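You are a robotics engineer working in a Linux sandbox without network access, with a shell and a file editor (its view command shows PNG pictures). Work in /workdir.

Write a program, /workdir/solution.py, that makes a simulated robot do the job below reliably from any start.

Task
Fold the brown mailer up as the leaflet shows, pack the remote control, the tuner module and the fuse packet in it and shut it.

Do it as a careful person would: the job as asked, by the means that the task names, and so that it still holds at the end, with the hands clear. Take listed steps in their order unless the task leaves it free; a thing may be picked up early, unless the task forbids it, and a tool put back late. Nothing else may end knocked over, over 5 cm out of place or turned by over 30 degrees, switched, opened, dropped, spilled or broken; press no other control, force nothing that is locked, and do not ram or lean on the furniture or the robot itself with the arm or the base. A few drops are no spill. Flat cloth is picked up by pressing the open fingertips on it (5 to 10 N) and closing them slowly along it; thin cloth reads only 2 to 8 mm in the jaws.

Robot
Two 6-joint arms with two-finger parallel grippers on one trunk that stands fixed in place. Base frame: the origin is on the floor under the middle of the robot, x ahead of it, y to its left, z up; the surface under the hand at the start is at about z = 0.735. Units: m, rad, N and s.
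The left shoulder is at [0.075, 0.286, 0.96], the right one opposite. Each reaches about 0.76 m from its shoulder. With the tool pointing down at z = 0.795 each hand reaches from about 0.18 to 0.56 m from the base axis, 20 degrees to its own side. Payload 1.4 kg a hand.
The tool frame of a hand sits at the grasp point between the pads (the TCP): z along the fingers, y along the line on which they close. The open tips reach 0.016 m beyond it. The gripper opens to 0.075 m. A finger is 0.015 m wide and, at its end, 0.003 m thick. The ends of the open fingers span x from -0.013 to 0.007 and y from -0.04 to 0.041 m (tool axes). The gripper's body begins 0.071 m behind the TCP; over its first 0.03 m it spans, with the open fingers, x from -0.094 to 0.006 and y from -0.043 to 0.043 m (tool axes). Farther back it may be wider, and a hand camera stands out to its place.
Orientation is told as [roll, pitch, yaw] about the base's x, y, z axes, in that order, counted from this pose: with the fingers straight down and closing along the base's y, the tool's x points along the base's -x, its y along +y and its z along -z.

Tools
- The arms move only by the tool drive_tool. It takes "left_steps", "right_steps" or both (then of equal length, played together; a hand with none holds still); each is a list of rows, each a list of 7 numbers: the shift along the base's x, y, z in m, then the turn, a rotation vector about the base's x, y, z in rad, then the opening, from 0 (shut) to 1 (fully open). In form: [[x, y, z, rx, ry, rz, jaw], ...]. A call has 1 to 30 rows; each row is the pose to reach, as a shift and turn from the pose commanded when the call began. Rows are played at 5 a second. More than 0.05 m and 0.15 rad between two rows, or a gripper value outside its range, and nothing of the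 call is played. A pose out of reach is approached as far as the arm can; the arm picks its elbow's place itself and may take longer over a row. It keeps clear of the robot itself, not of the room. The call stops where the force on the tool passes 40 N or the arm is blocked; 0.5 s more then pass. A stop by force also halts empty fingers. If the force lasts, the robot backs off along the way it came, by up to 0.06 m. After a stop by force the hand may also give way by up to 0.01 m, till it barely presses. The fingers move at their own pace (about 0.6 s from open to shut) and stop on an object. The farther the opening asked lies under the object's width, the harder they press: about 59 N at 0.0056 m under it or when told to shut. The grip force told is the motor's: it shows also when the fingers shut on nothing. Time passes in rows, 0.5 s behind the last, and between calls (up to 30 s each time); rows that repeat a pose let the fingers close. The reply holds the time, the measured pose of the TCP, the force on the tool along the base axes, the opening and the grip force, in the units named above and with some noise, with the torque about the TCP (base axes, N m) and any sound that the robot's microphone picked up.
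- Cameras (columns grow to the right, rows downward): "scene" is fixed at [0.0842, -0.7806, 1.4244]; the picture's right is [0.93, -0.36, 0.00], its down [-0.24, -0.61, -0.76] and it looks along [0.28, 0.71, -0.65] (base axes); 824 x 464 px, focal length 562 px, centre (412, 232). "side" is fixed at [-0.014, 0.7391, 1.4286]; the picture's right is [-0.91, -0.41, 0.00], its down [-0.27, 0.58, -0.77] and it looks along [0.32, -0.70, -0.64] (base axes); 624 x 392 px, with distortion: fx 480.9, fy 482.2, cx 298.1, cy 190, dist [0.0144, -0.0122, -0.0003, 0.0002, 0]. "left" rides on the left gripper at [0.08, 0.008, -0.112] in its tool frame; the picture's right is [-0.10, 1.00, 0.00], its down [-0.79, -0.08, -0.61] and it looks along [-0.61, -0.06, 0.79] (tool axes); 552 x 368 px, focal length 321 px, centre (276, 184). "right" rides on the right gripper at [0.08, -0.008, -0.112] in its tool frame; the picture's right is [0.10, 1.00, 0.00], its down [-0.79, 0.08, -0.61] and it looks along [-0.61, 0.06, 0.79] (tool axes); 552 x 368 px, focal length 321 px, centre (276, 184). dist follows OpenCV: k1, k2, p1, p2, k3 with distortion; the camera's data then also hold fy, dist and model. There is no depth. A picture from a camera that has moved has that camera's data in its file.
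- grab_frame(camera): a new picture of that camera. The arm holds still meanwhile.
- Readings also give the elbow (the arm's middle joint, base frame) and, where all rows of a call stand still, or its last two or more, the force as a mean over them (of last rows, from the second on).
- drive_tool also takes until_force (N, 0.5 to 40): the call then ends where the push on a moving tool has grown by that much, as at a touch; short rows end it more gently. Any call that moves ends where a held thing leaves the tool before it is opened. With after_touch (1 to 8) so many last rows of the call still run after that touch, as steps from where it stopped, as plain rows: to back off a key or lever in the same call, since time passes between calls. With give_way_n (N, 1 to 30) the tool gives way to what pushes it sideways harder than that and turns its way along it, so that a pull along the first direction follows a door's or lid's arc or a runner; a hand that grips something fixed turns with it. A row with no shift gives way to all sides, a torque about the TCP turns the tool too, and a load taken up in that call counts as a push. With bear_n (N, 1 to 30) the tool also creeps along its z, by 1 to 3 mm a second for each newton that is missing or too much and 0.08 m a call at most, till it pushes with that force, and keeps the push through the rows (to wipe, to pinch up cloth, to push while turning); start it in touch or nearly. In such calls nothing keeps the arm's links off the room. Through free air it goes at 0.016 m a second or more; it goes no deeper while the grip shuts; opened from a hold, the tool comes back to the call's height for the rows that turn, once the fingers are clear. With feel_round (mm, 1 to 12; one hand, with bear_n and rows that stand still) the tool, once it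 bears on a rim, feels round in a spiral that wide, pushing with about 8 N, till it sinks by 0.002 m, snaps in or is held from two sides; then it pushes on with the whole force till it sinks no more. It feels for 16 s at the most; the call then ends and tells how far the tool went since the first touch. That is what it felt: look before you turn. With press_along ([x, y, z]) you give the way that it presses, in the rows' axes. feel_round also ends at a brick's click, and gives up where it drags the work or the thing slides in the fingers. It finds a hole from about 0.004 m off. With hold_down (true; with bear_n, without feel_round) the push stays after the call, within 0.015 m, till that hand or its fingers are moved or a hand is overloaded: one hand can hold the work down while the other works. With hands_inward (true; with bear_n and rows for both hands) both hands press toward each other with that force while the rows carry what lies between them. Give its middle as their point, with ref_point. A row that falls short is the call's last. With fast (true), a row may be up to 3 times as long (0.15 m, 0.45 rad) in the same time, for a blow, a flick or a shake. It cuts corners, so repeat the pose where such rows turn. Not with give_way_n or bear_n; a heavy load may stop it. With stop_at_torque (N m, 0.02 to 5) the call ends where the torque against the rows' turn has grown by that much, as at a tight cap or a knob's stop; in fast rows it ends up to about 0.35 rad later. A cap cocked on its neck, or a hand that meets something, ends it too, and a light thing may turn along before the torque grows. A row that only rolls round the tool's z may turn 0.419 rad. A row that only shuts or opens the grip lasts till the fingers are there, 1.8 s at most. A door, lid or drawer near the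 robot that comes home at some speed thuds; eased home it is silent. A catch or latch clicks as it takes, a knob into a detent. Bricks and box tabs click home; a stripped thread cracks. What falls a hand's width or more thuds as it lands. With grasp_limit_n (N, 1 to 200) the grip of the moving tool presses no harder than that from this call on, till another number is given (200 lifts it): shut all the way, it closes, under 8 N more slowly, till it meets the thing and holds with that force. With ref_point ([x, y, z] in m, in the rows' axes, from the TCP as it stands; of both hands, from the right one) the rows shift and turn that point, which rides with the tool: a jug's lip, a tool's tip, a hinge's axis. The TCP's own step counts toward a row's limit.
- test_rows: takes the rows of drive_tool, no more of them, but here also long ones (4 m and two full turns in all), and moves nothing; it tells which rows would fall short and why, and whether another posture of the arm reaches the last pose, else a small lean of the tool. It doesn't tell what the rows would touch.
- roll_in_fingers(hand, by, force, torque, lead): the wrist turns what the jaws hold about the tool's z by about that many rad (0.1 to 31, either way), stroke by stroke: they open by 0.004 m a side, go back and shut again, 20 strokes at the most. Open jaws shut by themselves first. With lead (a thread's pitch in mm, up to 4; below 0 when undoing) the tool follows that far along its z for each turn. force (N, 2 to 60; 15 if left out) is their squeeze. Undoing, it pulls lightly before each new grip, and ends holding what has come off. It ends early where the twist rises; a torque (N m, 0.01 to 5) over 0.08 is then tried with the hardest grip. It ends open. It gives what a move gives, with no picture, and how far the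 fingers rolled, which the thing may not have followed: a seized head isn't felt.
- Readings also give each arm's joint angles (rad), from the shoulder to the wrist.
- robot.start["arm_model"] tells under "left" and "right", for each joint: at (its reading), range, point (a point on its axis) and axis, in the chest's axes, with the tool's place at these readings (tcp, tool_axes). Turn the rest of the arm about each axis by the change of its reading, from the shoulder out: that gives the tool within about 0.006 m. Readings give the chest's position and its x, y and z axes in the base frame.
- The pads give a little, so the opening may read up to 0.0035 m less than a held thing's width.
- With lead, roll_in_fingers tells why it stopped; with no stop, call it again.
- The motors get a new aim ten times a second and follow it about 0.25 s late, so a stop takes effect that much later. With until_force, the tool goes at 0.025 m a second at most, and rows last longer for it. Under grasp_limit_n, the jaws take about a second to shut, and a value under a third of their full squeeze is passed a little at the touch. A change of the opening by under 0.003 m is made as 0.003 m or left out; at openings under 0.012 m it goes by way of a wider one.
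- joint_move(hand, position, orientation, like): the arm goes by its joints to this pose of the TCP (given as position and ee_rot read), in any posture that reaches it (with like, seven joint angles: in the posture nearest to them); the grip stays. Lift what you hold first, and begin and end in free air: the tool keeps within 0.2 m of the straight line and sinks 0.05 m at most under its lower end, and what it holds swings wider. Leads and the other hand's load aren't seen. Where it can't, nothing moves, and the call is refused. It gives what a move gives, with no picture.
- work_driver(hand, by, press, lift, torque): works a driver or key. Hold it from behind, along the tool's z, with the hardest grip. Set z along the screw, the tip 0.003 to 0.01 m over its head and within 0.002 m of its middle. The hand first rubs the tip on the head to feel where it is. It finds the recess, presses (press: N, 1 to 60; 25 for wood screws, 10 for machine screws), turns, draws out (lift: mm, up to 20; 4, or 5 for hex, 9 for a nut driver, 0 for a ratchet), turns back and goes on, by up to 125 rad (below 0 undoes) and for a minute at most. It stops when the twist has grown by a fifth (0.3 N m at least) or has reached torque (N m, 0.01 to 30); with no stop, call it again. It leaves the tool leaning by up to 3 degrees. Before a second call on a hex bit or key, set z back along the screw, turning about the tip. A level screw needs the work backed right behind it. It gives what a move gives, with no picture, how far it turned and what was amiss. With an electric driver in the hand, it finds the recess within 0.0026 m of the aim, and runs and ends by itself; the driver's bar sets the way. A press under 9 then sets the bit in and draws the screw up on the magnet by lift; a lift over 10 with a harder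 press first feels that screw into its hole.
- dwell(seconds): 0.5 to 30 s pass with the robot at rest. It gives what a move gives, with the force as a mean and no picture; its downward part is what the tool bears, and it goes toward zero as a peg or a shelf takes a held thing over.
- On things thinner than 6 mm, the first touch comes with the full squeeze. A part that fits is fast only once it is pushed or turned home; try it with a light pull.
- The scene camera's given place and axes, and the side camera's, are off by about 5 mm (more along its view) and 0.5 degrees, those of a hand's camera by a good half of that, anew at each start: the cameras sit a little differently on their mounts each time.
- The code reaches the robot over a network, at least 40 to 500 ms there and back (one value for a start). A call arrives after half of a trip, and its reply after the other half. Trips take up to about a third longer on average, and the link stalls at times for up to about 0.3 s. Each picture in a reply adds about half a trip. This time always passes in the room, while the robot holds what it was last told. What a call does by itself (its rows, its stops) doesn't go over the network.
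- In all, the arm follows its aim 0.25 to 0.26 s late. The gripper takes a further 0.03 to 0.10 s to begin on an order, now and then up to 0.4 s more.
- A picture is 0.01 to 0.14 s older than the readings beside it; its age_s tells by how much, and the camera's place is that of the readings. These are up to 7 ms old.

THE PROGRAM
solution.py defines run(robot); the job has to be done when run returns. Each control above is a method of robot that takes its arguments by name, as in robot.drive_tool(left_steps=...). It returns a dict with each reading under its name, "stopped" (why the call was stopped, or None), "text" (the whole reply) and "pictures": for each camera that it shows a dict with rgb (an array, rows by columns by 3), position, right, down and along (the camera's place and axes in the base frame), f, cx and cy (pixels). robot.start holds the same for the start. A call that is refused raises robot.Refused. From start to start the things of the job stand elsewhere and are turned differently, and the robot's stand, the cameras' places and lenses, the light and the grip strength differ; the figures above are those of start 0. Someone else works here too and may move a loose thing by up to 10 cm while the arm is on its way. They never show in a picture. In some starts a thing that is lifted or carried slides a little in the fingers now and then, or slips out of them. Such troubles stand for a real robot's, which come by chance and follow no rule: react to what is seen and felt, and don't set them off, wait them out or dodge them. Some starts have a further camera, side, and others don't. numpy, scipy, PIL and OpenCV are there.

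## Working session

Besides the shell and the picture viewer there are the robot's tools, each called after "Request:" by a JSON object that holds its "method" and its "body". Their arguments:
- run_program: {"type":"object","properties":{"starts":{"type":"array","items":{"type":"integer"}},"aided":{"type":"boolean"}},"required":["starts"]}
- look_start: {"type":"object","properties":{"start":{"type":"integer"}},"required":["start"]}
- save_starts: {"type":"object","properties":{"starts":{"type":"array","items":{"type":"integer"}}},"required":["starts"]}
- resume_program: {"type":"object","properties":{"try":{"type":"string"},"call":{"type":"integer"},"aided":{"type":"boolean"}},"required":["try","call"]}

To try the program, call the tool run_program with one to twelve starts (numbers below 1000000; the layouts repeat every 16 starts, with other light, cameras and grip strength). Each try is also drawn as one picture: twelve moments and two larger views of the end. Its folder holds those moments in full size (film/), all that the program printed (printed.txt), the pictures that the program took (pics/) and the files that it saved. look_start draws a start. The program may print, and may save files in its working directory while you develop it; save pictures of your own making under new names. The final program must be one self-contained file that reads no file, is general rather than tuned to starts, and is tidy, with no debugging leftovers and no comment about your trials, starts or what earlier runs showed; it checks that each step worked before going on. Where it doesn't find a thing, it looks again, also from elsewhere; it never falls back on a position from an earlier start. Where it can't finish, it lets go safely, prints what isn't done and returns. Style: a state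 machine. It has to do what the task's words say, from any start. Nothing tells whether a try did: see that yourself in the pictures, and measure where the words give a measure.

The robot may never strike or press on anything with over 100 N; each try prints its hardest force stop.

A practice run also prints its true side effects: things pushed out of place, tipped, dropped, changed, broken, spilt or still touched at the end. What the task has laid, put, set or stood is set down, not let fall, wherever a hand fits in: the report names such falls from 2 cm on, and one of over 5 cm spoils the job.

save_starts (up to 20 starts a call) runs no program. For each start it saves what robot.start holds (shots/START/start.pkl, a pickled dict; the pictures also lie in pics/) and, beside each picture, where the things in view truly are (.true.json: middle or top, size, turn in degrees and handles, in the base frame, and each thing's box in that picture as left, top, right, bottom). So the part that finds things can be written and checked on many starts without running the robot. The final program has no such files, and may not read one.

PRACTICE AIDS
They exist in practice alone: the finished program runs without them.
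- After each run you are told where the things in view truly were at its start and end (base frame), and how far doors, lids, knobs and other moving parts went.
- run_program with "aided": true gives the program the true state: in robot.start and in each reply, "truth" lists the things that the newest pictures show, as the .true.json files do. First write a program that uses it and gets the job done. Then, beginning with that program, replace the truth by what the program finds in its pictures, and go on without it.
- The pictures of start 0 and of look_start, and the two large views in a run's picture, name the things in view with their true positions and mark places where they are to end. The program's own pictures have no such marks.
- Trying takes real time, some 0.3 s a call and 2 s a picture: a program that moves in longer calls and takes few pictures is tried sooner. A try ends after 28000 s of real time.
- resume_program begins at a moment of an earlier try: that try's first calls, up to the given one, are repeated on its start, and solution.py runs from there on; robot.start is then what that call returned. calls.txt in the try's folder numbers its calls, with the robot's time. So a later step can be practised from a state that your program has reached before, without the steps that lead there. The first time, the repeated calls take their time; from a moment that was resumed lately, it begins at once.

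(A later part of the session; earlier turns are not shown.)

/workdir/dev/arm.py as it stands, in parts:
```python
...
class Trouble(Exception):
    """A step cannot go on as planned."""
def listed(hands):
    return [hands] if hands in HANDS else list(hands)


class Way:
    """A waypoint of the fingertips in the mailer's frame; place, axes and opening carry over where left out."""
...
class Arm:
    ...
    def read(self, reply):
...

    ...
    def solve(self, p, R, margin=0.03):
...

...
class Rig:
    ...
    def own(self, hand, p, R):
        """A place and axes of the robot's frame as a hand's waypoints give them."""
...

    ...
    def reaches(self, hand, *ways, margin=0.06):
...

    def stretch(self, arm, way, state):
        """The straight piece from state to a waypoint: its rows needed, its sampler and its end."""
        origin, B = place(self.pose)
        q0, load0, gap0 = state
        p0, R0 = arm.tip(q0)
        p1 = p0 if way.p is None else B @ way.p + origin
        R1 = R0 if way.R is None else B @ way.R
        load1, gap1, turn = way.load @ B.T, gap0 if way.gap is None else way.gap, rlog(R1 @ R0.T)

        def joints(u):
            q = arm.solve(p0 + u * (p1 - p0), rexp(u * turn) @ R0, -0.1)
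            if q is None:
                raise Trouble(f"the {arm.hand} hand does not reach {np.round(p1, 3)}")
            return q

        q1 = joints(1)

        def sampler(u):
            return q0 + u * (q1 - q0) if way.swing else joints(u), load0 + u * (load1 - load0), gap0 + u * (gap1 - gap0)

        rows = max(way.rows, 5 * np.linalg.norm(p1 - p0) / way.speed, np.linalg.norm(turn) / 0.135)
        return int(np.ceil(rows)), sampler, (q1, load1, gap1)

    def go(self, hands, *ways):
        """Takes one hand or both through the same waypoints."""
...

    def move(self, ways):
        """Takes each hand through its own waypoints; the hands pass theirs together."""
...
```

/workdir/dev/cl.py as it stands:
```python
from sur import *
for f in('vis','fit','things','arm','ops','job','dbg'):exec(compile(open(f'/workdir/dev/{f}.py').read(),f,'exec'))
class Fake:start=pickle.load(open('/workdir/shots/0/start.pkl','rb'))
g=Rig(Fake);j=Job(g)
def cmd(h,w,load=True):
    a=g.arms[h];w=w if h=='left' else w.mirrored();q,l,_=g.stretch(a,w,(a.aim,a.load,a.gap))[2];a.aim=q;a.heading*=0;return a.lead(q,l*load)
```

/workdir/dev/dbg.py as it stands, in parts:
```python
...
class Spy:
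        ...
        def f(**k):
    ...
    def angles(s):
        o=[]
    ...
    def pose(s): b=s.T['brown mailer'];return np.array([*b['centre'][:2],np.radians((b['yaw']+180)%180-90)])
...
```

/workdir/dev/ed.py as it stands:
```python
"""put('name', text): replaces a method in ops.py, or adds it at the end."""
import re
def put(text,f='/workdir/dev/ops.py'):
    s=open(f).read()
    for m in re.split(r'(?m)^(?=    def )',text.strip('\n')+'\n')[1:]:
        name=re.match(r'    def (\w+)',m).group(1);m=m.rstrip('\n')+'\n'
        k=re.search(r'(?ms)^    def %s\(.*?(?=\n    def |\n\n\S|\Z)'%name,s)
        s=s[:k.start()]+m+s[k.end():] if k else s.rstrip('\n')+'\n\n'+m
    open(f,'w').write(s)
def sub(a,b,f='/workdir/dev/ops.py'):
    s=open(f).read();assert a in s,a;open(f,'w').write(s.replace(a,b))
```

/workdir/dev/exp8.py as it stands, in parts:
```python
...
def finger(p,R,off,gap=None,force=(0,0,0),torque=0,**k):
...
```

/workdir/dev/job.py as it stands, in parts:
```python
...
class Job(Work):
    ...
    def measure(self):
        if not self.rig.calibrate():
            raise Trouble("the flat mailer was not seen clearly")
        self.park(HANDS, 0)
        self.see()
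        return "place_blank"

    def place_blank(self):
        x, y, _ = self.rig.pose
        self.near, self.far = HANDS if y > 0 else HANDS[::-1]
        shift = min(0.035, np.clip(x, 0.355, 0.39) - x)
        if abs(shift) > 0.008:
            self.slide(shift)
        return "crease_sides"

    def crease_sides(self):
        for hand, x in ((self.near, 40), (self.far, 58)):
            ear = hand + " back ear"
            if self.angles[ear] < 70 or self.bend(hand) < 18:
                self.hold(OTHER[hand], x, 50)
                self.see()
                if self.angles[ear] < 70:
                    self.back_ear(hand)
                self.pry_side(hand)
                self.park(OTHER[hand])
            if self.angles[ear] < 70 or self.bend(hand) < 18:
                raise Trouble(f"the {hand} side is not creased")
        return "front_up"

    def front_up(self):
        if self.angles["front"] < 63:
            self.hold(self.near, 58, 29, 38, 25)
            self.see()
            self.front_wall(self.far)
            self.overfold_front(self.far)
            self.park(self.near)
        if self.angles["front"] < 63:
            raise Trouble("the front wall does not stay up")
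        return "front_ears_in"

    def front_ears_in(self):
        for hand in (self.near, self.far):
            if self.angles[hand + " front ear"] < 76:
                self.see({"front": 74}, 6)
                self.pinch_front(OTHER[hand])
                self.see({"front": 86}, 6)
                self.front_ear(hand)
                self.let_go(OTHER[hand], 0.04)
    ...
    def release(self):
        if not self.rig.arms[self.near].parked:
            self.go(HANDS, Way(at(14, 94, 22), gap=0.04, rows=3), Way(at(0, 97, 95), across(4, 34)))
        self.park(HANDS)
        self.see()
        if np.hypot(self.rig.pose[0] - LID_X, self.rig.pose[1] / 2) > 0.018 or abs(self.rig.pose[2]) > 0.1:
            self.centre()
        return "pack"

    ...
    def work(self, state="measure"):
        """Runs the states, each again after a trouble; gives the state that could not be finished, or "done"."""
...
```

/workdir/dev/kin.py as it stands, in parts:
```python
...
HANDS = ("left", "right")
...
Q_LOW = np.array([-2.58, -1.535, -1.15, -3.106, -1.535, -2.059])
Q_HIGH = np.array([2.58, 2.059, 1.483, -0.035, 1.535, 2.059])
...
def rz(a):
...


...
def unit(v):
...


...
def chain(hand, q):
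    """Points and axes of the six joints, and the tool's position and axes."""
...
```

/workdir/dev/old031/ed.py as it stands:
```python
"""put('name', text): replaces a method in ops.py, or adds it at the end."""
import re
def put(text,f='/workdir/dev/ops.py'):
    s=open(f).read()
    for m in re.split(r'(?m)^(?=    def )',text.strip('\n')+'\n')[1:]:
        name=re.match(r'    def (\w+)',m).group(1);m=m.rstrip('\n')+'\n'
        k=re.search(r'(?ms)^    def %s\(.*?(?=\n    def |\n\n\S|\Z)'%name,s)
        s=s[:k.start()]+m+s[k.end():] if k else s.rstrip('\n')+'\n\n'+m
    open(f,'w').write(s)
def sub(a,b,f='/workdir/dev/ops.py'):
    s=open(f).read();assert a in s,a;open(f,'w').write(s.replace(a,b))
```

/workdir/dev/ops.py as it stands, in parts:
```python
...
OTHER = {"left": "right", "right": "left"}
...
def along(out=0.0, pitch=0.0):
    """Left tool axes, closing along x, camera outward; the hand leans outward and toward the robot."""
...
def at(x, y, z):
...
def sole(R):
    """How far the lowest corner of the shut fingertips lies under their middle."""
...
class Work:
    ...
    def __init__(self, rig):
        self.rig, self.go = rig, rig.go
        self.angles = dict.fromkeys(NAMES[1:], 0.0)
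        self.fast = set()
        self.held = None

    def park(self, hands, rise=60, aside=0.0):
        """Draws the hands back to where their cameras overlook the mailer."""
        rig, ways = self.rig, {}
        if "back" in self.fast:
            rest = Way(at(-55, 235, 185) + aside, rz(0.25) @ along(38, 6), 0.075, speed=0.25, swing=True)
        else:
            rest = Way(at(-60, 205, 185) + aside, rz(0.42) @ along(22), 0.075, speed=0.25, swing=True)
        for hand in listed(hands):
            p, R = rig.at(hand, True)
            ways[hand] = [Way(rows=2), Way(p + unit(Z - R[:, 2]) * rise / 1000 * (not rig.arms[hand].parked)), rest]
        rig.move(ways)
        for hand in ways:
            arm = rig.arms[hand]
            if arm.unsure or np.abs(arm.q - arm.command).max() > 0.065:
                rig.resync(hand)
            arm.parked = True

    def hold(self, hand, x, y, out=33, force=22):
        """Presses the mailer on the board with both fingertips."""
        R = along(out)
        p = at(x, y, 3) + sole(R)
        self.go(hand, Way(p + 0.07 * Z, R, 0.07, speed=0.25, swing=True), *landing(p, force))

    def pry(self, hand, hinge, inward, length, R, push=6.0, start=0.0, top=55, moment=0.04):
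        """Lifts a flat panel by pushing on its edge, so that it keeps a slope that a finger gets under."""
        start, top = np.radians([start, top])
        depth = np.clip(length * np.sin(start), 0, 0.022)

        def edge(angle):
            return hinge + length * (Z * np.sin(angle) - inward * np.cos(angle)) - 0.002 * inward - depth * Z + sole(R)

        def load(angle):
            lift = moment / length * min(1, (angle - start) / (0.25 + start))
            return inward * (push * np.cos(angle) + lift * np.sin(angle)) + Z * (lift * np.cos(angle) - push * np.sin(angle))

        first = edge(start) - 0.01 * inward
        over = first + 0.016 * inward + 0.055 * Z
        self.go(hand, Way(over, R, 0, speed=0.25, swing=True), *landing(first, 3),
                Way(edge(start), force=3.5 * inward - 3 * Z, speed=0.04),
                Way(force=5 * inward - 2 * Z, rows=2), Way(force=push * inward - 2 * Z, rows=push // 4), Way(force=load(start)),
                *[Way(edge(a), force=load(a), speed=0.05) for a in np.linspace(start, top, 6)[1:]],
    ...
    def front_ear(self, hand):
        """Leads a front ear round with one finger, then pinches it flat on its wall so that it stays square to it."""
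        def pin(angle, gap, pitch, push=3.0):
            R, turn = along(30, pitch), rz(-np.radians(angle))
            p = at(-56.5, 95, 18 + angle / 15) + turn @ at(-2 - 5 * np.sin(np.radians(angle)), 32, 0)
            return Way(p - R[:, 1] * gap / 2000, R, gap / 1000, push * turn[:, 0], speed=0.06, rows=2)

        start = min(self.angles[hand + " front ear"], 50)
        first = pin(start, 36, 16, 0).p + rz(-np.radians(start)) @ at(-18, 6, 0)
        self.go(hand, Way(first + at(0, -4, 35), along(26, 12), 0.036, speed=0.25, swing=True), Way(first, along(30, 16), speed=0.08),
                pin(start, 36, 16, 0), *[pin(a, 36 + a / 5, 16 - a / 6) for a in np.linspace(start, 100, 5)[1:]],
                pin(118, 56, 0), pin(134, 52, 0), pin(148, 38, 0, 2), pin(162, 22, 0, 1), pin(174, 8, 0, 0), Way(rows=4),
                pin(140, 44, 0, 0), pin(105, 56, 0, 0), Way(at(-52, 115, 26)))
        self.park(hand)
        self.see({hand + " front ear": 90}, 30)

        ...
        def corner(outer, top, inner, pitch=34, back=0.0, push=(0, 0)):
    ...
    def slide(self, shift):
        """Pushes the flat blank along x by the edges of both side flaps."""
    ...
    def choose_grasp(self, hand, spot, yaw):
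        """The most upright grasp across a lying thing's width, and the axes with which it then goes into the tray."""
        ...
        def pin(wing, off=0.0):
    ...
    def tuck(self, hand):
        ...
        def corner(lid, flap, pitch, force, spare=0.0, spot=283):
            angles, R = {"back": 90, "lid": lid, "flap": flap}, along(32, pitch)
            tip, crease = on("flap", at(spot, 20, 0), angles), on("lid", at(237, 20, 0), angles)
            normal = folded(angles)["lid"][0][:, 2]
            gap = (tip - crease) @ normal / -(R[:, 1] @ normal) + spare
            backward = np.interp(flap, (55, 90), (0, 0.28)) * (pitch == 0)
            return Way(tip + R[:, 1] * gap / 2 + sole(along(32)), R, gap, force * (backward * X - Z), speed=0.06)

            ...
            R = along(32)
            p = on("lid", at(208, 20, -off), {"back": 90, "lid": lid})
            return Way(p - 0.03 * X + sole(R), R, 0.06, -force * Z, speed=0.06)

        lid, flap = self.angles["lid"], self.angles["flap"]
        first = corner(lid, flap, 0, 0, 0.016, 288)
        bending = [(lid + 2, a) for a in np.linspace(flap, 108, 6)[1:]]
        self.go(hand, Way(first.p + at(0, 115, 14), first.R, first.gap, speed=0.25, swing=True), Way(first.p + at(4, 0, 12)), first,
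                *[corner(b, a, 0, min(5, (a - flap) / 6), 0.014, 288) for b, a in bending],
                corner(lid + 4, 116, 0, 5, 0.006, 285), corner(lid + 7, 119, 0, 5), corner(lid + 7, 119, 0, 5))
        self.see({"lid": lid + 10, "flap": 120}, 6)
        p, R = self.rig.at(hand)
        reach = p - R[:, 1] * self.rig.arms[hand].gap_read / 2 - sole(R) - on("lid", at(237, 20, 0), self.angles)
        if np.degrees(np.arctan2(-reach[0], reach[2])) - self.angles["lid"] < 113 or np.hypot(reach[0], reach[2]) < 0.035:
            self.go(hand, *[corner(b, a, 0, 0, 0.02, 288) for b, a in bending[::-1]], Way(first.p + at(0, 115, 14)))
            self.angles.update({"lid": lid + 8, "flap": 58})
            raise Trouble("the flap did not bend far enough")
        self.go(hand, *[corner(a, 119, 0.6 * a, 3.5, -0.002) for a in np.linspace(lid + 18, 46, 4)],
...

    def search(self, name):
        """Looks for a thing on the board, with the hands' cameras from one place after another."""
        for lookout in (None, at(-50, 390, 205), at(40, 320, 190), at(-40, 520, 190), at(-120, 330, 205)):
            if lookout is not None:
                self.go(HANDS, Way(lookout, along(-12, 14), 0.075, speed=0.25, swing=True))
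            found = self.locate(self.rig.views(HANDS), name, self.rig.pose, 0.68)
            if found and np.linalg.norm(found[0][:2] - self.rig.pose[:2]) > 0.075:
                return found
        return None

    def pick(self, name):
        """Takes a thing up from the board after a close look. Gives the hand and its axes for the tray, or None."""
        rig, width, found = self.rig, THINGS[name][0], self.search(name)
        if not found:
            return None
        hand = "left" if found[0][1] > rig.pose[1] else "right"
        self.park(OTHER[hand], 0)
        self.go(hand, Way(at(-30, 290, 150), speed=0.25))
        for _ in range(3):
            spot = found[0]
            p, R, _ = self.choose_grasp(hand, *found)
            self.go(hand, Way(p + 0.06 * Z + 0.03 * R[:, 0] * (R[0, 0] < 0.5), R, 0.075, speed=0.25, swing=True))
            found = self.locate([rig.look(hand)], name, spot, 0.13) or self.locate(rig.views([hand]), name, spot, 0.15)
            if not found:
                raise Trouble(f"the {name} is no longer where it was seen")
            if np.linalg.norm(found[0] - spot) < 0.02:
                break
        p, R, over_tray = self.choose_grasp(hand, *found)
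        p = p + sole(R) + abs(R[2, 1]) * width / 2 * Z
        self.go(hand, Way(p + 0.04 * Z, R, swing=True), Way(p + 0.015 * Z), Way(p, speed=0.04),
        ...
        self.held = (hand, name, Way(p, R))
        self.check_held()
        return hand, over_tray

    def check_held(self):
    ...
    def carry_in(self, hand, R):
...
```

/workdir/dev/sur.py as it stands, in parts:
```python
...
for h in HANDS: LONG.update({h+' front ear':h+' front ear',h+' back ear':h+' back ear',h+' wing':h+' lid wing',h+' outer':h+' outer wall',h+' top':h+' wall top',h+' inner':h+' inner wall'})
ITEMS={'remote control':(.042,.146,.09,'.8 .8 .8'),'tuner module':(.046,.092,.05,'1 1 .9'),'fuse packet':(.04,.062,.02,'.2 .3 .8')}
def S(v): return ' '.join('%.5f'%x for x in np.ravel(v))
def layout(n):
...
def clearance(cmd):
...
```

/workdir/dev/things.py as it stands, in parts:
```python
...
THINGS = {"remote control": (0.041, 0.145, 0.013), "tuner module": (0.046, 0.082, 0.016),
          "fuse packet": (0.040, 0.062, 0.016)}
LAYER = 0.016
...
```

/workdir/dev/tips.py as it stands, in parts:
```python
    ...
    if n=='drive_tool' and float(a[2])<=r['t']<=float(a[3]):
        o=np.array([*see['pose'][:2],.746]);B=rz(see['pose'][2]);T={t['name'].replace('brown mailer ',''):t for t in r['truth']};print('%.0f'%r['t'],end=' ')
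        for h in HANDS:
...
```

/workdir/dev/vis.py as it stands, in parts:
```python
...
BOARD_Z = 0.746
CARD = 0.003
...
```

```bash
cd /workdir/dev; python3 - <<'EOF'
from ed import *
sub('''angles, R = {"back": 90, "lid": lid, "flap": flap}, along(32, pitch)''','''angles, R = {"back": 90, "lid": lid, "flap": flap}, along(np.interp(flap, (60, 105), (44, 32)), pitch)''')
sub('''min(5, (a - flap) / 6), 0.014, 288) for b, a in bending],
                corner(lid + 4, 116, 0, 5, 0.006, 285), corner(lid + 7, 119, 0, 5), corner(lid + 7, 119, 0, 5))''','''min(4.5, (a - flap) / 6), 0.014, 288) for b, a in bending],
                corner(lid + 4, 116, 0, 4.5, 0.006, 285), *[corner(lid + 7, 119, 0, 4.5)] * 2)''')
put('''
    def park(self, hands, rise=60, aside=0.0):
        """Draws the hands back to where their cameras overlook the mailer."""
        rig, ways = self.rig, {}
        if "back" in self.fast:
            rest = Way(at(-55, 235, 185) + aside, rz(0.25) @ along(38, 6), 0.075, speed=0.25, swing=True)
        else:
            rest = Way(at(-60, 205, 185) + aside, rz(0.42) @ along(22), 0.075, speed=0.25, swing=True)
        for hand in listed(hands):
            p, R = rig.at(hand, True)
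            up = unit(Z - R[:, 2]) * rise / 1000 * (not rig.arms[hand].parked)
            share = next((share for share in (1, 0.6, 0.3) if rig.reaches(hand, Way(p + share * up, R), margin=-0.05)), 0)
            ways[hand] = [Way(rows=2), Way(p + share * up), rest]
        rig.move(ways)
        for hand in ways:
            arm = rig.arms[hand]
            if arm.unsure or np.abs(arm.q - arm.command).max() > 0.065:
                rig.resync(hand)
            arm.parked = True

    def pick(self, name):
        """Takes a thing up from the board after a close look. Gives the hand and its axes for the tray, or None."""
        rig, (width, length, _), found = self.rig, THINGS[name], self.search(name)
        if not found:
            return None
        hand = "left" if found[0][1] > rig.pose[1] else "right"
        self.park(OTHER[hand], 0)
        self.go(hand, Way(at(-30, 290, 150), speed=0.25))
        for _ in range(3):
            spot = found[0]
            p, R, _ = self.choose_grasp(hand, *found)
            views = [Way(p - 0.07 * R[:, 2] + 0.005 * Z + shift * unit(R[:, 0] * (1, 1, 0)), R, 0.075, speed=0.25, swing=True)
                     for shift in (length / 2 - 0.04, 0, -0.02)]
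            self.go(hand, next((view for view in views if rig.reaches(hand, view)), views[1]))
            found = self.locate([rig.look(hand)], name, spot, 0.13) or self.locate(rig.views([hand]), name, spot, 0.15)
            if not found:
                raise Trouble(f"the {name} is no longer where it was seen")
            if np.linalg.norm(found[0] - spot) < 0.016:
                break
        p, R, over_tray = self.choose_grasp(hand, *found)
        p = p + sole(R) + abs(R[2, 1]) * width / 2 * Z
        self.go(hand, Way(p + 0.04 * Z, R, swing=True), Way(p + 0.015 * Z), Way(p, speed=0.04),
                Way(gap=width - 0.007, rows=3), Way(rows=2), Way(p + 0.02 * Z, speed=0.06))
        self.held = (hand, name, Way(p, R))
        self.check_held()
        return hand, over_tray

    def lay(self, hand, name, level, R):
        """Sets the held thing down in the middle of the tray."""
        rest = at(8, 0, 9 + 16 * level) + sole(R)
        self.go(hand, Way(rest + 0.012 * Z), Way(rest, speed=0.025), Way(rows=2))
        self.held = None
        self.go(hand, Way(gap=THINGS[name][0] + 0.009), Way(rows=2), Way(at(-6, 0, 100)), Way(at(-30, 150, 120), speed=0.25))
        self.park(hand, 0)
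        self.see()
''')
put('''
    def place_blank(self):
        """A blank that is too far off is drawn near till its front edge is clear of the board's, which would stop the finger."""
        x, y, _ = self.rig.pose
        self.near, self.far = HANDS if y > 0 else HANDS[::-1]
        if x < 0.347:
            self.slide(min(0.035, 0.355 - x))
        elif x > 0.398:
            self.slide(min(-0.038, 0.39 - x))
        return "crease_sides"

    def pack(self):
        for level, name in enumerate(THINGS):
            if name in self.packed:
                continue
            grasp = self.pick(name)
            if grasp:
                self.carry_in(*grasp)
                self.lay(grasp[0], name, level, grasp[1])
            else:
                self.park(HANDS, 0)
                if name not in self.carried or not self.in_tray(name, level):
                    raise Trouble(f"the {name} is not found")
            self.straighten(name, level)
            self.packed.append(name)
        return "bend_flap"

    def straighten(self, name, level):
        """Moves a thing to the middle of the tray if it is seen to lie in the way of the lid's wings or flap."""
        width, length, _ = THINGS[name]
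        for _ in range(3):
            found = self.in_tray(name, level)
            if not found:
                return
            p, R = self.rig.own("left", found[0], rz(found[1] % np.pi - np.pi / 2))
            if np.all((np.abs(p) + np.abs(R) @ [width / 2, length / 2, 0])[:2] < (0.042, 0.081)):
                return
            p, R = p + sole(along(5, 12)) + 0.004 * Z, R @ along(5, 12)
            self.go("left", Way(at(-30, 150, 120), R, width + 0.022, speed=0.25, swing=True), Way(at(-6, 0, 100)),
                    Way(p + 0.025 * Z), Way(p, speed=0.04), Way(gap=width - 0.007, rows=3), Way(rows=2), Way(p + 0.008 * Z),
                    Way(at(8, 0, 20 + 16 * level), along(5, 12), speed=0.04))
            self.lay("left", name, level, along(5, 12))
''','job.py')
sub('''    def search(self, name):''','''    def in_tray(self, name, level):
        return self.locate(self.rig.views(), name, self.rig.pose, 0.07, BOARD_Z + CARD + LAYER * level)

    def search(self, name):''')
sub('''        self.check_held()
        self.go(hand, Way(at(-6, 0, 100), speed=0.15))''','''        self.check_held()
        self.carried.add(self.held[1])
        self.go(hand, Way(at(-6, 0, 100), speed=0.15))''')
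sub('''        self.fast = set()
''','''        self.fast, self.carried = set(), set()
''')
sub("self.rig.pose[1] / 2) > 0.018","self.rig.pose[1] / 2.4) > 0.015","job.py")
EOF
cat > dry.py <<'EOF'
"""dry.py [N]: kinematic dry run of all layouts with N samples of arm errors: reach troubles, joint limits, clearance."""
exec(open('cl.py').read())
import inspect,collections
E=pickle.load(open('/tmp/errors.pkl','rb'));M=np.array([-1,1,1,1,-1,-1,1,-1,1]+[1]*6);rng=np.random.default_rng(int(sys.argv[2]) if len(sys.argv)>2 else 0)
pool=[e['left'] for e in E]+[e['right']*M for e in E];bad=collections.defaultdict(list)
def where():return next(f.function for f in inspect.stack(0) if f.filename in('ops','job') )
class G(Rig):
    def resync(s,h):s.arms[h].unsure=False
    def views(s,*a):return []
    def look(s,c):return None
    def play(s,plan,moving):
        w=where()
        for k,(h,a) in enumerate(s.arms.items()):
            a.command=a.q=a.aim;a.gap_read=a.gap
            if a in moving:
                m=np.minimum(plan[:,k,:6]-Q_LOW,Q_HIGH-plan[:,k,:6]).min(0)
                if m.min()<.0125:bad[w,'limit J%d'%(m.argmin()+1)].append(n)
        if w!='park' or s.begun:
          for row in plan[::3]:
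            for k,v in clearance(dict(zip(HANDS,row[:,:6]))).items():
                if v<0:bad[w,k.split('-')[-1]].append(n)
        s.begun=True;s.heard='click'
class J(Job):
    def see(s,bent=(),*a):
        s.angles.update(bent)
        if 'front' in bent and bent['front']<30:s.angles['front']+=bent['front']>9 and 8
    def check_card(s,h):pass
    def check_held(s):pass
    def in_tray(s,*a):return None
    def locate(s,v,name,*a):t=T[name];return np.array([*t['centre'][:2],BOARD_Z+.002])+shift[name],np.radians(t['yaw']+90)
TRIES=1
def print(*a):
    import traceback;bad[[f.name for f in traceback.extract_tb(sys.exc_info()[2]) if f.filename in('ops','job')][-1],re.sub(r'\[.*|left |right ','',a[0].split(': ')[1])].append(n)
for n in range(16):
  T=layout(n)
  for k in range(int(sys.argv[1])):
    g=G(Fake);g.begun=False;Fake.Refused=KeyError;j=J(g);g.pose=np.array([*T['brown mailer']['centre'][:2],0])+rng.standard_normal(3)*[.007,.007,.015]
    shift={t:np.append(rng.uniform(-.05,.05,2),0)*float(os.environ.get('SH',0)) for t in THINGS}
    for h,a in g.arms.items():a.errors=pool[rng.integers(20)]*(M if h=='right' else 1)
    j.park(HANDS,0);j.work('place_blank')
import builtins
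for k,v in sorted(bad.items()):builtins.print(k,dict(collections.Counter(v)))
EOF
time python3 dry.py 4
```

```text
('crease_flap', 'limit J4') {0: 2, 1: 1, 2: 2, 4: 1, 5: 1, 9: 2, 10: 1, 14: 2, 15: 2}
('crease_wings', 'limit J4') {0: 2, 2: 2, 5: 1, 9: 2, 10: 1, 14: 2, 15: 2}
('crease_wings', 'limit J6') {3: 2, 4: 2, 5: 1, 7: 1, 10: 2, 12: 1, 13: 1, 15: 1}
('front_ear', 'the hand does not reach ') {6: 1}
('lock_side', 'arms') {9: 1}
('overfold_front', 'body') {1: 1, 4: 1, 6: 2}
('pry', 'arms') {1: 2, 2: 1, 3: 5, 6: 3, 9: 2}
('pry', 'body') {0: 12, 1: 6, 2: 5, 3: 6, 4: 6, 6: 12, 8: 3, 12: 5, 13: 1, 14: 4, 15: 2}
('raise_back', 'limit J4') {10: 1, 11: 1, 14: 1}
('roll_side', 'arms') {9: 1}
('tuck', 'limit J4') {0: 1, 9: 1}
real	0m35.911s
user	0m35.703s
sys	0m0.392s
```

```bash
cd /workdir/dev; grep -h -B0 'reach\|short\|itself' ../runs/033_start*/log.txt | grep -v TROUBLE | cut -c1-200 | head -20; for s in 32 33 34 35 36 37 38 39 40 41; do grep -c 'out of reach' ../runs/033_start$s/log.txt; done | xargs; sed -i "s/re.sub(r'\\\\\[.\*|left |right ','',a\[0\].split(': ')\[1\])/a[0].split(': ')[1]+str(np.round(g.pose,3))/" dry.py; python3 dry.py 12 1 | grep -v "limit\|'body'\|'arms'"; SH=1 python3 dry.py 6 2 | grep -v "limit\|'body'\|'arms'"
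```

```text
--
--
--
--
--
--
--
--
0 0 0 0 0 0 0 0 0 0
('crease_flap', 'the right hand does not reach [ 0.466 -0.123  1.019][ 0.41  -0.027  0.   ]') {10: 1}
('front_ear', 'the right hand does not reach [ 0.238 -0.178  0.759][ 0.333 -0.046 -0.009]') {6: 1}
('front_ear', 'the right hand does not reach [ 0.239 -0.182  0.759][ 0.33  -0.047  0.022]') {6: 1}
('front_ear', 'the right hand does not reach [ 0.249 -0.187  0.759][ 0.342 -0.053  0.007]') {6: 1}
('front_ear', 'the right hand does not reach [ 0.252 -0.181  0.759][ 0.346 -0.049 -0.007]') {6: 1}
('choose_grasp', 'a thing lies out of reach[ 0.4  -0.02  0.  ]') {6: 1}
('front_ear', 'the right hand does not reach [ 0.238 -0.169  0.759][ 0.336 -0.039 -0.03 ]') {6: 1}
('front_ear', 'the right hand does not reach [ 0.243 -0.181  0.759][ 0.338 -0.049 -0.015]') {6: 1}
('front_ear', 'the right hand does not reach [ 0.247 -0.163  0.759][ 0.343 -0.031 -0.014]') {4: 1}
```

```bash
cd /workdir/dev; python3 - <<'EOF'
from ed import *
sub('''        R1 = R0 if way.R is None else B @ way.R
''','''        R1 = R0 if way.R is None else B @ way.R
        if way.swing:
            nearby = p1 + np.outer((0, -0.008, 0.008, -0.016, 0.016, -0.024), unit(p1 - chain(arm.hand, q0)[0][0]))
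            p1 = next((p for p in nearby if arm.solve(p, R1, 0) is not None), p1)
''','arm.py')
sub('''        first = pin(start, 36, 16, 0).p + rz(-np.radians(start)) @ at(-18, 6, 0)
        self.go(hand, Way(first + at(0, -4, 35), along(26, 12), 0.036, speed=0.25, swing=True), Way(first, along(30, 16), speed=0.08),
                pin(start, 36, 16, 0), *[pin(a, 36 + a / 5, 16 - a / 6) for a in np.linspace(start, 100, 5)[1:]],''','''        first = pin(start, 36, 16, 0).p + rz(-np.radians(start)) @ at(-18, 6, 0)
        lean = next((lean for lean in range(16, 0, -2) if self.rig.reaches(hand, Way(first, along(30, lean)), margin=0)), 0)
        self.go(hand, Way(first + at(0, -4, 35), along(26, lean - 4), 0.036, speed=0.25, swing=True),
                Way(first, along(30, lean), speed=0.08), pin(start, 36, lean, 0),
                *[pin(a, 36 + a / 5, lean * (1 - a / 96)) for a in np.linspace(start, 100, 5)[1:]],''')
from sur import layout
for n in (0,4,6,10):
    T=layout(n);print(n,[(k,[round(x*1e3) for x in t.get('centre',[])],t.get('size')) for k,t in T.items() if 'mailer ' not in k and k not in('remote control','tuner module','fuse packet')])
EOF
python3 dry.py 12 1 | grep -v "limit\|'body'\|'arms'"; SH=1.6 python3 dry.py 6 2 | grep -v "limit\|'body'\|'arms'"
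```

```text
0 [('brown mailer', [317, -20, 747], [0.196, 0.113, 0.003]), ('black work board', [397, -20, 740], [0.86, 0.47, 0.011])]
4 [('brown mailer', [317, -20, 747], [0.196, 0.113, 0.003])]
6 [('brown mailer', [310, -45, 747], [0.196, 0.113, 0.003]), ('black work board', [390, -46, 740], [0.86, 0.47, 0.011])]
10 [('brown mailer', [461, -34, 747], [0.196, 0.113, 0.003]), ('black work board', [541, -34, 740], [0.86, 0.47, 0.011])]
('crease_flap', 'the right hand does not reach [ 0.466 -0.123  1.019][ 0.41  -0.027  0.   ]') {10: 1}
('choose_grasp', 'a thing lies out of reach[ 0.4  -0.02  0.  ]') {6: 1, 12: 1}
```

```bash
cd /workdir/dev; sed -i 's/if arm.solve(p, R1, 0) is not None), p1)/if arm.solve(p, R1, -0.06) is not None), p1)/; s/(0, -0.008, 0.008, -0.016, 0.016, -0.024)/(0, -0.008, 0.008, -0.016, 0.016, -0.024, -0.032)/' arm.py; python3 dry.py 12 1 | grep -v "limit\|'body'\|'arms'"; python3 mk.py measure shut
```

```text
('crease_wings', 'the right hand does not reach [ 0.466 -0.205  0.896][ 0.41  -0.027  0.   ]') {10: 1}
```

Request:
{"method": "run_program", "body": {"starts": [49,50,51,52,54,56,58,59,60,61,62,63], "aided": true}}

```text
start 49: the program ran to its end; ended at 658 s after 371 calls; force stops 1, the hardest at 40 N; side effects: none; picture: runs/036_start49/film.png
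truly, at the start (base frame, m): brown mailer middle [0.409, -0.105, 0.747], turned -90.0 degrees; remote control middle [0.395, 0.272, 0.754], turned 8.0 degrees; brown mailer inside top [0.413, -0.105, 0.749], turned -90.0 degrees; tuner module middle [0.574, -0.333, 0.754], turned -23.0 degrees; fuse packet middle [0.409, -0.456, 0.754], turned 109.0 degrees; brown mailer right front ear middle [0.318, -0.224, 0.747], turned to -0.0 degrees (shut 90.0, open 0.0); brown mailer right wall top middle [0.408, -0.277, 0.747], turned to -0.0 degrees (shut 90.0, open 0.0); brown mailer right inner wall middle [0.408, -0.316, 0.747], turned to -0.0 degrees (shut 90.0, open 0.0); brown mailer right outer wall middle [0.408, -0.239, 0.747], turned to 0.0 degrees (shut 90.0, open 0.0); brown mailer left front ear middle [0.319, 0.016, 0.747], turned to -0.0 degrees (shut 90.0, open 0.0); brown mailer front wall middle [0.317, -0.104, 0.747], turned to 0.0 degrees (shut 90.0, open 0.0); brown mailer left outer wall middle [0.409, 0.029, 0.747], turned to 0.0 degrees (shut 90.0, open 0.0); brown mailer left wall top middle [0.409, 0.068, 0.747], turned to -0.0 degrees (shut 90.0, open 0.0); brown mailer left inner wall middle [0.41, 0.106, 0.747], turned to -0.0 degrees (shut 90.0, open 0.0); brown mailer right back ear middle [0.499, -0.225, 0.747], turned to 0.0 degrees (shut 90.0, open 0.0); brown mailer left back ear middle [0.5, 0.015, 0.747], turned to 0.0 degrees (shut 90.0, open 0.0)
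truly, at the end (base frame, m): brown mailer middle [0.391, -0.038, 0.747], turned -91.0 degrees; brown mailer left wall top middle [0.392, 0.058, 0.819], turned to 88.7 degrees (shut 90.0, open 0.0); brown mailer right wall top middle [0.39, -0.133, 0.819], turned to 88.5 degrees (shut 90.0, open 0.0); brown mailer left outer wall middle [0.392, 0.061, 0.783], turned to 89.6 degrees (shut 90.0, open 0.0); brown mailer right outer wall middle [0.39, -0.136, 0.783], turned to 89.6 degrees (shut 90.0, open 0.0); brown mailer left lid wing middle [0.394, 0.049, 0.79], turned to 90.5 degrees (shut 90.0, open 0.0); brown mailer left inner wall middle [0.392, 0.054, 0.784], turned to 90.7 degrees (shut 90.0, open 0.0); brown mailer right lid wing middle [0.392, -0.125, 0.79], turned to 90.1 degrees (shut 90.0, open 0.0); brown mailer right inner wall middle [0.39, -0.129, 0.784], turned to 90.9 degrees (shut 90.0, open 0.0); brown mailer lid middle [0.391, -0.038, 0.816], turned to 91.3 degrees (shut 90.0, open 0.0); brown mailer front wall middle [0.334, -0.037, 0.783], turned to 89.3 degrees (shut 90.0, open 0.0); black work board middle [0.489, -0.105, 0.74], turned -90.0 degrees; brown mailer back wall middle [0.447, -0.038, 0.783], turned to 91.1 degrees (shut 90.0, open 0.0)
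truly, parts that move: brown mailer right front ear turns from 90 (shut) to 0 (open) degrees: -0 at the start, -3.4 to 172 on the way, 89.5 at the end; brown mailer right wall top turns from 90 (shut) to 0 (open) degrees: -0 at the start, -0.1 to 90.7 on the way, 88.5 at the end; brown mailer right inner wall turns from 90 (shut) to 0 (open) degrees: -0 at the start, -0 to 123.5 on the way, 90.9 at the end; brown mailer right outer wall turns from 90 (shut) to 0 (open) degrees: 0 at the start, 0 to 90.4 on the way, 89.6 at the end; brown mailer left front ear turns from 90 (shut) to 0 (open) degrees: -0 at the start, -3.4 to 172 on the way, 89.5 at the end; brown mailer front wall turns from 90 (shut) to 0 (open) degrees: 0 at the start, 0 to 136.5 on the way, 89.3 at the end; brown mailer left outer wall turns from 90 (shut) to 0 (open) degrees: 0 at the start, -0.1 to 90.4 on the way, 89.6 at the end; brown mailer left wall top turns from 90 (shut) to 0 (open) degrees: -0 at the start, -0.1 to 90.1 on the way, 88.7 at the end

start 50: the program ran to its end; ended at 508 s after 293 calls; force stops 0; side effects: none; picture: runs/036_start50/film.png
truly, at the start (base frame, m): brown mailer middle [0.41, -0.087, 0.747], turned -89.0 degrees; remote control middle [0.469, 0.34, 0.754], turned -163.0 degrees; brown mailer inside top [0.414, -0.087, 0.749], turned -89.0 degrees; tuner module middle [0.599, -0.318, 0.754], turned 122.0 degrees; fuse packet middle [0.389, -0.507, 0.754], turned 56.0 degrees; brown mailer right front ear middle [0.321, -0.208, 0.747], turned to -0.0 degrees (shut 90.0, open 0.0); brown mailer right wall top middle [0.412, -0.26, 0.747], turned to -0.0 degrees (shut 90.0, open 0.0); brown mailer right inner wall middle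 [0.413, -0.298, 0.747], turned to -0.0 degrees (shut 90.0, open 0.0); brown mailer right outer wall middle [0.412, -0.221, 0.747], turned to 0.0 degrees (shut 90.0, open 0.0); brown mailer front wall middle [0.318, -0.088, 0.747], turned to 0.0 degrees (shut 90.0, open 0.0); brown mailer right back ear middle [0.502, -0.206, 0.747], turned to 0.0 degrees (shut 90.0, open 0.0); black work board middle [0.49, -0.086, 0.74], turned -89.0 degrees; brown mailer back wall middle [0.502, -0.086, 0.747], turned to -0.0 degrees (shut 90.0, open 0.0); brown mailer left front ear middle [0.318, 0.032, 0.747], turned to -0.0 degrees (shut 90.0, open 0.0); brown mailer right lid wing middle [0.594, -0.198, 0.747], turned to 0.0 degrees (shut 90.0, open 0.0); brown mailer left outer wall middle [0.409, 0.047, 0.747], turned to 0.0 degrees (shut 90.0, open 0.0)
truly, at the end (base frame, m): brown mailer middle [0.385, -0.11, 0.783], turned -91.0 degrees; remote control middle [0.469, 0.34, 0.754], turned -163.0 degrees; brown mailer inside top [0.389, -0.11, 0.781], turned -91.0 degrees; tuner module middle [0.599, -0.318, 0.754], turned 122.0 degrees; fuse packet middle [0.389, -0.507, 0.754], turned 56.0 degrees; brown mailer right front ear middle [0.375, -0.207, 0.841], turned to 86.9 degrees (shut 90.0, open 0.0); brown mailer right wall top middle [0.42, -0.255, 0.828], turned to 28.5 degrees (shut 90.0, open 0.0); brown mailer right inner wall middle [0.433, -0.226, 0.845], turned to 69.8 degrees (shut 90.0, open 0.0); brown mailer right outer wall middle [0.401, -0.232, 0.804], turned to 50.8 degrees (shut 90.0, open 0.0); brown mailer left inner wall middle [0.4, 0.094, 0.8], turned to 27.9 degrees (shut 90.0, open 0.0); brown mailer left front ear middle [0.376, -0.008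, 0.842], turned to 72.9 degrees (shut 90.0, open 0.0); brown mailer left wall top middle [0.387, 0.062, 0.784], turned to 6.9 degrees (shut 90.0, open 0.0); brown mailer front wall middle [0.353, -0.11, 0.851], turned to 71.7 degrees (shut 90.0, open 0.0); brown mailer left outer wall middle [0.387, 0.024, 0.783], turned to 0.1 degrees (shut 90.0, open 0.0); brown mailer right back ear middle [0.462, -0.209, 0.773], turned to 82.8 degrees (shut 90.0, open 0.0); brown mailer left back ear middle [0.464, -0.012, 0.773], turned to 79.9 degrees (shut 90.0, open 0.0)
truly, parts that move: brown mailer right front ear turns from 90 (shut) to 0 (open) degrees: -0 at the start, -1.6 to 172 on the way, 86.9 at the end; brown mailer right wall top turns from 90 (shut) to 0 (open) degrees: -0 at the start, -0 to 52.6 on the way, 28.5 at the end; brown mailer right inner wall turns from 90 (shut) to 0 (open) degrees: -0 at the start, -0 to 123.8 on the way, 69.8 at the end; brown mailer right outer wall turns from 90 (shut) to 0 (open) degrees: 0 at the start, 0 to 90.4 on the way, 50.8 at the end; brown mailer front wall turns from 90 (shut) to 0 (open) degrees: 0 at the start, 0 to 135.3 on the way, 71.7 at the end; brown mailer right back ear turns from 90 (shut) to 0 (open) degrees: 0 at the start, 0 to 172 on the way, 82.8 at the end; brown mailer back wall turns from 90 (shut) to 0 (open) degrees: -0 at the start, -0.1 to 87 on the way, 79.7 at the end; brown mailer left front ear turns from 90 (shut) to 0 (open) degrees: -0 at the start, -1.6 to 172 on the way, 72.9 at the end

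start 51: the program ran to its end; ended at 677 s after 354 calls; force stops 1, the hardest at 40 N; side effects: none; picture: runs/036_start51/film.png
truly, at the start (base frame, m): brown mailer middle [0.362, 0.1, 0.747], turned -90.0 degrees; remote control middle [0.403, 0.491, 0.754], turned 94.0 degrees; brown mailer inside top [0.366, 0.1, 0.749], turned -90.0 degrees; tuner module middle [0.561, -0.256, 0.754], turned 95.0 degrees; fuse packet middle [0.282, -0.236, 0.754], turned 47.0 degrees; brown mailer left outer wall middle [0.362, 0.234, 0.747], turned to 0.0 degrees (shut 90.0, open 0.0); brown mailer right wall top middle [0.362, -0.073, 0.747], turned to -0.0 degrees (shut 90.0, open 0.0); brown mailer left wall top middle [0.362, 0.273, 0.747], turned to -0.0 degrees (shut 90.0, open 0.0); brown mailer right inner wall middle [0.362, -0.111, 0.747], turned to -0.0 degrees (shut 90.0, open 0.0); brown mailer right outer wall middle [0.362, -0.034, 0.747], turned to 0.0 degrees (shut 90.0, open 0.0); brown mailer left inner wall middle [0.362, 0.311, 0.747], turned to -0.0 degrees (shut 90.0, open 0.0); brown mailer right front ear middle [0.271, -0.02, 0.747], turned to -0.0 degrees (shut 90.0, open 0.0); brown mailer left back ear middle [0.453, 0.22, 0.747], turned to 0.0 degrees (shut 90.0, open 0.0); brown mailer left front ear middle [0.271, 0.22, 0.747], turned to -0.0 degrees (shut 90.0, open 0.0); brown mailer right back ear middle [0.453, -0.02, 0.747], turned to 0.0 degrees (shut 90.0, open 0.0); brown mailer back wall middle [0.454, 0.1, 0.747], turned to -0.0 degrees (shut 90.0, open 0.0)
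truly, at the end (base frame, m): brown mailer middle [0.401, 0.026, 0.747], turned -89.0 degrees; brown mailer left wall top middle [0.401, 0.121, 0.819], turned to 88.0 degrees (shut 90.0, open 0.0); brown mailer right wall top middle [0.402, -0.069, 0.819], turned to 88.8 degrees (shut 90.0, open 0.0); brown mailer left outer wall middle [0.401, 0.124, 0.783], turned to 89.6 degrees (shut 90.0, open 0.0); brown mailer right outer wall middle [0.402, -0.073, 0.783], turned to 89.6 degrees (shut 90.0, open 0.0); brown mailer left inner wall middle [0.401, 0.117, 0.784], turned to 91.4 degrees (shut 90.0, open 0.0); brown mailer right inner wall middle [0.402, -0.066, 0.784], turned to 90.6 degrees (shut 90.0, open 0.0); brown mailer right lid wing middle [0.404, -0.06, 0.79], turned to 92.1 degrees (shut 90.0, open 0.0); brown mailer lid middle [0.402, 0.026, 0.816], turned to 91.3 degrees (shut 90.0, open 0.0); black work board middle [0.442, 0.1, 0.74], turned -90.0 degrees; brown mailer front wall middle [0.345, 0.025, 0.783], turned to 89.3 degrees (shut 90.0, open 0.0); brown mailer tuck flap middle [0.348, 0.025, 0.782], turned to 88.3 degrees (shut 90.0, open 0.0); brown mailer back wall middle [0.457, 0.026, 0.783], turned to 91.1 degrees (shut 90.0, open 0.0)
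truly, parts that move: brown mailer left outer wall turns from 90 (shut) to 0 (open) degrees: 0 at the start, -0.1 to 90.4 on the way, 89.6 at the end; brown mailer right wall top turns from 90 (shut) to 0 (open) degrees: -0 at the start, -0 to 91.3 on the way, 88.8 at the end; brown mailer left wall top turns from 90 (shut) to 0 (open) degrees: -0 at the start, -0 to 90.1 on the way, 88 at the end; brown mailer right inner wall turns from 90 (shut) to 0 (open) degrees: -0 at the start, -0 to 124.1 on the way, 90.6 at the end; brown mailer right outer wall turns from 90 (shut) to 0 (open) degrees: 0 at the start, 0 to 90.4 on the way, 89.6 at the end; brown mailer left inner wall turns from 90 (shut) to 0 (open) degrees: -0 at the start, -0 to 123.7 on the way, 91.4 at the end; brown mailer right front ear turns from 90 (shut) to 0 (open) degrees: -0 at the start, -2.3 to 172 on the way, 89.5 at the end; brown mailer left back ear turns from 90 (shut) to 0 (open) degrees: 0 at the start, 0 to 172 on the way, 89.5 at the end

start 52: the program ran to its end; ended at 762 s after 363 calls; force stops 1, the hardest at 40 N; side effects: none; picture: runs/036_start52/film.png
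truly, at the start (base frame, m): brown mailer middle [0.317, -0.02, 0.747], turned -90.0 degrees; remote control middle [0.407, 0.367, 0.754], turned -4.0 degrees; brown mailer inside top [0.321, -0.02, 0.749], turned -90.0 degrees; tuner module middle [0.477, -0.262, 0.754], turned 171.0 degrees; fuse packet middle [0.402, -0.429, 0.754], turned 85.0 degrees; brown mailer left front ear middle [0.226, 0.1, 0.747], turned to -0.0 degrees (shut 90.0, open 0.0); brown mailer left outer wall middle [0.317, 0.114, 0.747], turned to 0.0 degrees (shut 90.0, open 0.0); brown mailer right wall top middle [0.317, -0.193, 0.747], turned to -0.0 degrees (shut 90.0, open 0.0); brown mailer front wall middle [0.225, -0.02, 0.747], turned to 0.0 degrees (shut 90.0, open 0.0); brown mailer right outer wall middle [0.317, -0.154, 0.747], turned to 0.0 degrees (shut 90.0, open 0.0); brown mailer left wall top middle [0.317, 0.153, 0.747], turned to -0.0 degrees (shut 90.0, open 0.0); brown mailer right front ear middle [0.226, -0.14, 0.747], turned to -0.0 degrees (shut 90.0, open 0.0); brown mailer right inner wall middle [0.317, -0.231, 0.747], turned to -0.0 degrees (shut 90.0, open 0.0); brown mailer left inner wall middle [0.317, 0.191, 0.747], turned to -0.0 degrees (shut 90.0, open 0.0); brown mailer left back ear middle [0.408, 0.1, 0.747], turned to 0.0 degrees (shut 90.0, open 0.0); brown mailer right back ear middle [0.408, -0.14, 0.747], turned to 0.0 degrees (shut 90.0, open 0.0)
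truly, at the end (base frame, m): brown mailer middle [0.404, -0.019, 0.747], turned -89.0 degrees; brown mailer left wall top middle [0.403, 0.076, 0.819], turned to 89.6 degrees (shut 90.0, open 0.0); brown mailer right wall top middle [0.405, -0.115, 0.819], turned to 87.7 degrees (shut 90.0, open 0.0); brown mailer left outer wall middle [0.403, 0.079, 0.783], turned to 89.6 degrees (shut 90.0, open 0.0); brown mailer right outer wall middle [0.405, -0.118, 0.783], turned to 89.6 degrees (shut 90.0, open 0.0); brown mailer left lid wing middle [0.405, 0.067, 0.79], turned to 91.8 degrees (shut 90.0, open 0.0); brown mailer left inner wall middle [0.403, 0.072, 0.784], turned to 89.8 degrees (shut 90.0, open 0.0); brown mailer right lid wing middle [0.407, -0.106, 0.79], turned to 90.9 degrees (shut 90.0, open 0.0); brown mailer right inner wall middle [0.405, -0.111, 0.784], turned to 91.8 degrees (shut 90.0, open 0.0); brown mailer lid middle [0.404, -0.019, 0.816], turned to 91.3 degrees (shut 90.0, open 0.0); brown mailer front wall middle [0.347, -0.02, 0.783], turned to 89.3 degrees (shut 90.0, open 0.0); brown mailer tuck flap middle [0.35, -0.02, 0.782], turned to 88.3 degrees (shut 90.0, open 0.0); brown mailer back wall middle [0.46, -0.019, 0.783], turned to 91.1 degrees (shut 90.0, open 0.0); black work board middle [0.397, -0.02, 0.74], turned -90.0 degrees
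truly, parts that move: brown mailer left front ear turns from 90 (shut) to 0 (open) degrees: -0 at the start, -2 to 172 on the way, 89.5 at the end; brown mailer left outer wall turns from 90 (shut) to 0 (open) degrees: 0 at the start, 0 to 90.4 on the way, 89.6 at the end; brown mailer right wall top turns from 90 (shut) to 0 (open) degrees: -0 at the start, -0 to 89 on the way, 87.7 at the end; brown mailer front wall turns from 90 (shut) to 0 (open) degrees: 0 at the start, 0 to 135.6 on the way, 89.3 at the end; brown mailer right outer wall turns from 90 (shut) to 0 (open) degrees: 0 at the start, 0 to 90.4 on the way, 89.6 at the end; brown mailer left wall top turns from 90 (shut) to 0 (open) degrees: -0 at the start, -0 to 91.5 on the way, 89.6 at the end; brown mailer right front ear turns from 90 (shut) to 0 (open) degrees: -0 at the start, -2 to 172 on the way, 89.5 at the end; brown mailer right inner wall turns from 90 (shut) to 0 (open) degrees: -0 at the start, -0 to 124.4 on the way, 91.8 at the end

start 54: the program ran to its end; ended at 725 s after 375 calls; force stops 0; side effects: none; picture: runs/036_start54/film.png
truly, at the start (base frame, m): brown mailer middle [0.31, -0.045, 0.747], turned -91.0 degrees; remote control middle [0.323, 0.356, 0.754], turned -44.0 degrees; brown mailer inside top [0.314, -0.045, 0.749], turned -91.0 degrees; tuner module middle [0.469, -0.282, 0.754], turned -169.0 degrees; fuse packet middle [0.266, -0.371, 0.754], turned -103.0 degrees; brown mailer left outer wall middle [0.312, 0.089, 0.747], turned to 0.0 degrees (shut 90.0, open 0.0); brown mailer left front ear middle [0.221, 0.077, 0.747], turned to -0.0 degrees (shut 90.0, open 0.0); brown mailer left wall top middle [0.313, 0.128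, 0.747], turned to -0.0 degrees (shut 90.0, open 0.0); brown mailer left inner wall middle [0.313, 0.166, 0.747], turned to -0.0 degrees (shut 90.0, open 0.0); brown mailer left back ear middle [0.402, 0.074, 0.747], turned to 0.0 degrees (shut 90.0, open 0.0); brown mailer front wall middle [0.218, -0.044, 0.747], turned to 0.0 degrees (shut 90.0, open 0.0); black work board middle [0.39, -0.046, 0.74], turned -91.0 degrees; brown mailer back wall middle [0.402, -0.046, 0.747], turned to -0.0 degrees (shut 90.0, open 0.0); brown mailer right inner wall middle [0.307, -0.256, 0.747], turned to -0.0 degrees (shut 90.0, open 0.0); brown mailer right wall top middle [0.307, -0.218, 0.747], turned to -0.0 degrees (shut 90.0, open 0.0); brown mailer right outer wall middle [0.308, -0.179, 0.747], turned to 0.0 degrees (shut 90.0, open 0.0)
truly, at the end (base frame, m): brown mailer middle [0.406, -0.024, 0.747], turned -93.0 degrees; brown mailer right wall top middle [0.401, -0.119, 0.819], turned to 87.3 degrees (shut 90.0, open 0.0); brown mailer left wall top middle [0.41, 0.071, 0.819], turned to 87.6 degrees (shut 90.0, open 0.0); brown mailer right outer wall middle [0.401, -0.122, 0.783], turned to 89.6 degrees (shut 90.0, open 0.0); brown mailer right lid wing middle [0.403, -0.11, 0.79], turned to 91.8 degrees (shut 90.0, open 0.0); brown mailer right inner wall middle [0.401, -0.115, 0.784], turned to 92.1 degrees (shut 90.0, open 0.0); brown mailer left outer wall middle [0.41, 0.075, 0.783], turned to 89.6 degrees (shut 90.0, open 0.0); brown mailer left lid wing middle [0.412, 0.063, 0.79], turned to 89.8 degrees (shut 90.0, open 0.0); brown mailer left inner wall middle [0.41, 0.068, 0.784], turned to 91.8 degrees (shut 90.0, open 0.0); brown mailer lid middle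 [0.406, -0.024, 0.816], turned to 91.3 degrees (shut 90.0, open 0.0); brown mailer front wall middle [0.349, -0.021, 0.783], turned to 89.3 degrees (shut 90.0, open 0.0); black work board middle [0.39, -0.046, 0.74], turned -91.0 degrees; brown mailer back wall middle [0.462, -0.026, 0.783], turned to 91.1 degrees (shut 90.0, open 0.0)
truly, parts that move: brown mailer left outer wall turns from 90 (shut) to 0 (open) degrees: 0 at the start, 0 to 90.4 on the way, 89.6 at the end; brown mailer left front ear turns from 90 (shut) to 0 (open) degrees: -0 at the start, -1.4 to 172 on the way, 89.5 at the end; brown mailer left wall top turns from 90 (shut) to 0 (open) degrees: -0 at the start, -0.1 to 90.6 on the way, 87.6 at the end; brown mailer left inner wall turns from 90 (shut) to 0 (open) degrees: -0 at the start, -0 to 123.8 on the way, 91.8 at the end; brown mailer left back ear turns from 90 (shut) to 0 (open) degrees: 0 at the start, 0 to 172 on the way, 89.5 at the end; brown mailer front wall turns from 90 (shut) to 0 (open) degrees: 0 at the start, 0 to 135.5 on the way, 89.3 at the end; brown mailer back wall turns from 90 (shut) to 0 (open) degrees: -0 at the start, -0.3 to 91.1 on the way, 91.1 at the end; brown mailer right inner wall turns from 90 (shut) to 0 (open) degrees: -0 at the start, -0 to 122.2 on the way, 92.1 at the end

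start 56: the program ran to its end; ended at 615 s after 372 calls; force stops 0; side effects: none; picture: runs/036_start56/film.png
truly, at the start (base frame, m): brown mailer middle [0.36, 0.005, 0.747], turned -90.0 degrees; remote control middle [0.419, 0.387, 0.754], turned -159.0 degrees; brown mailer inside top [0.364, 0.005, 0.749], turned -90.0 degrees; tuner module middle [0.575, -0.282, 0.754], turned 179.0 degrees; fuse packet middle [0.358, -0.346, 0.754], turned -142.0 degrees; brown mailer left front ear middle [0.269, 0.124, 0.747], turned to -0.0 degrees (shut 90.0, open 0.0); brown mailer right front ear middle [0.271, -0.116, 0.747], turned to -0.0 degrees (shut 90.0, open 0.0); brown mailer right outer wall middle [0.361, -0.129, 0.747], turned to 0.0 degrees (shut 90.0, open 0.0); brown mailer front wall middle [0.269, 0.004, 0.747], turned to 0.0 degrees (shut 90.0, open 0.0); brown mailer right wall top middle [0.362, -0.168, 0.747], turned to -0.0 degrees (shut 90.0, open 0.0); brown mailer right inner wall middle [0.362, -0.206, 0.747], turned to -0.0 degrees (shut 90.0, open 0.0); brown mailer left outer wall middle [0.359, 0.139, 0.747], turned to 0.0 degrees (shut 90.0, open 0.0); brown mailer left wall top middle [0.359, 0.178, 0.747], turned to -0.0 degrees (shut 90.0, open 0.0); brown mailer left inner wall middle [0.359, 0.216, 0.747], turned to -0.0 degrees (shut 90.0, open 0.0); brown mailer right back ear middle [0.452, -0.115, 0.747], turned to 0.0 degrees (shut 90.0, open 0.0); brown mailer left back ear middle [0.45, 0.125, 0.747], turned to 0.0 degrees (shut 90.0, open 0.0)
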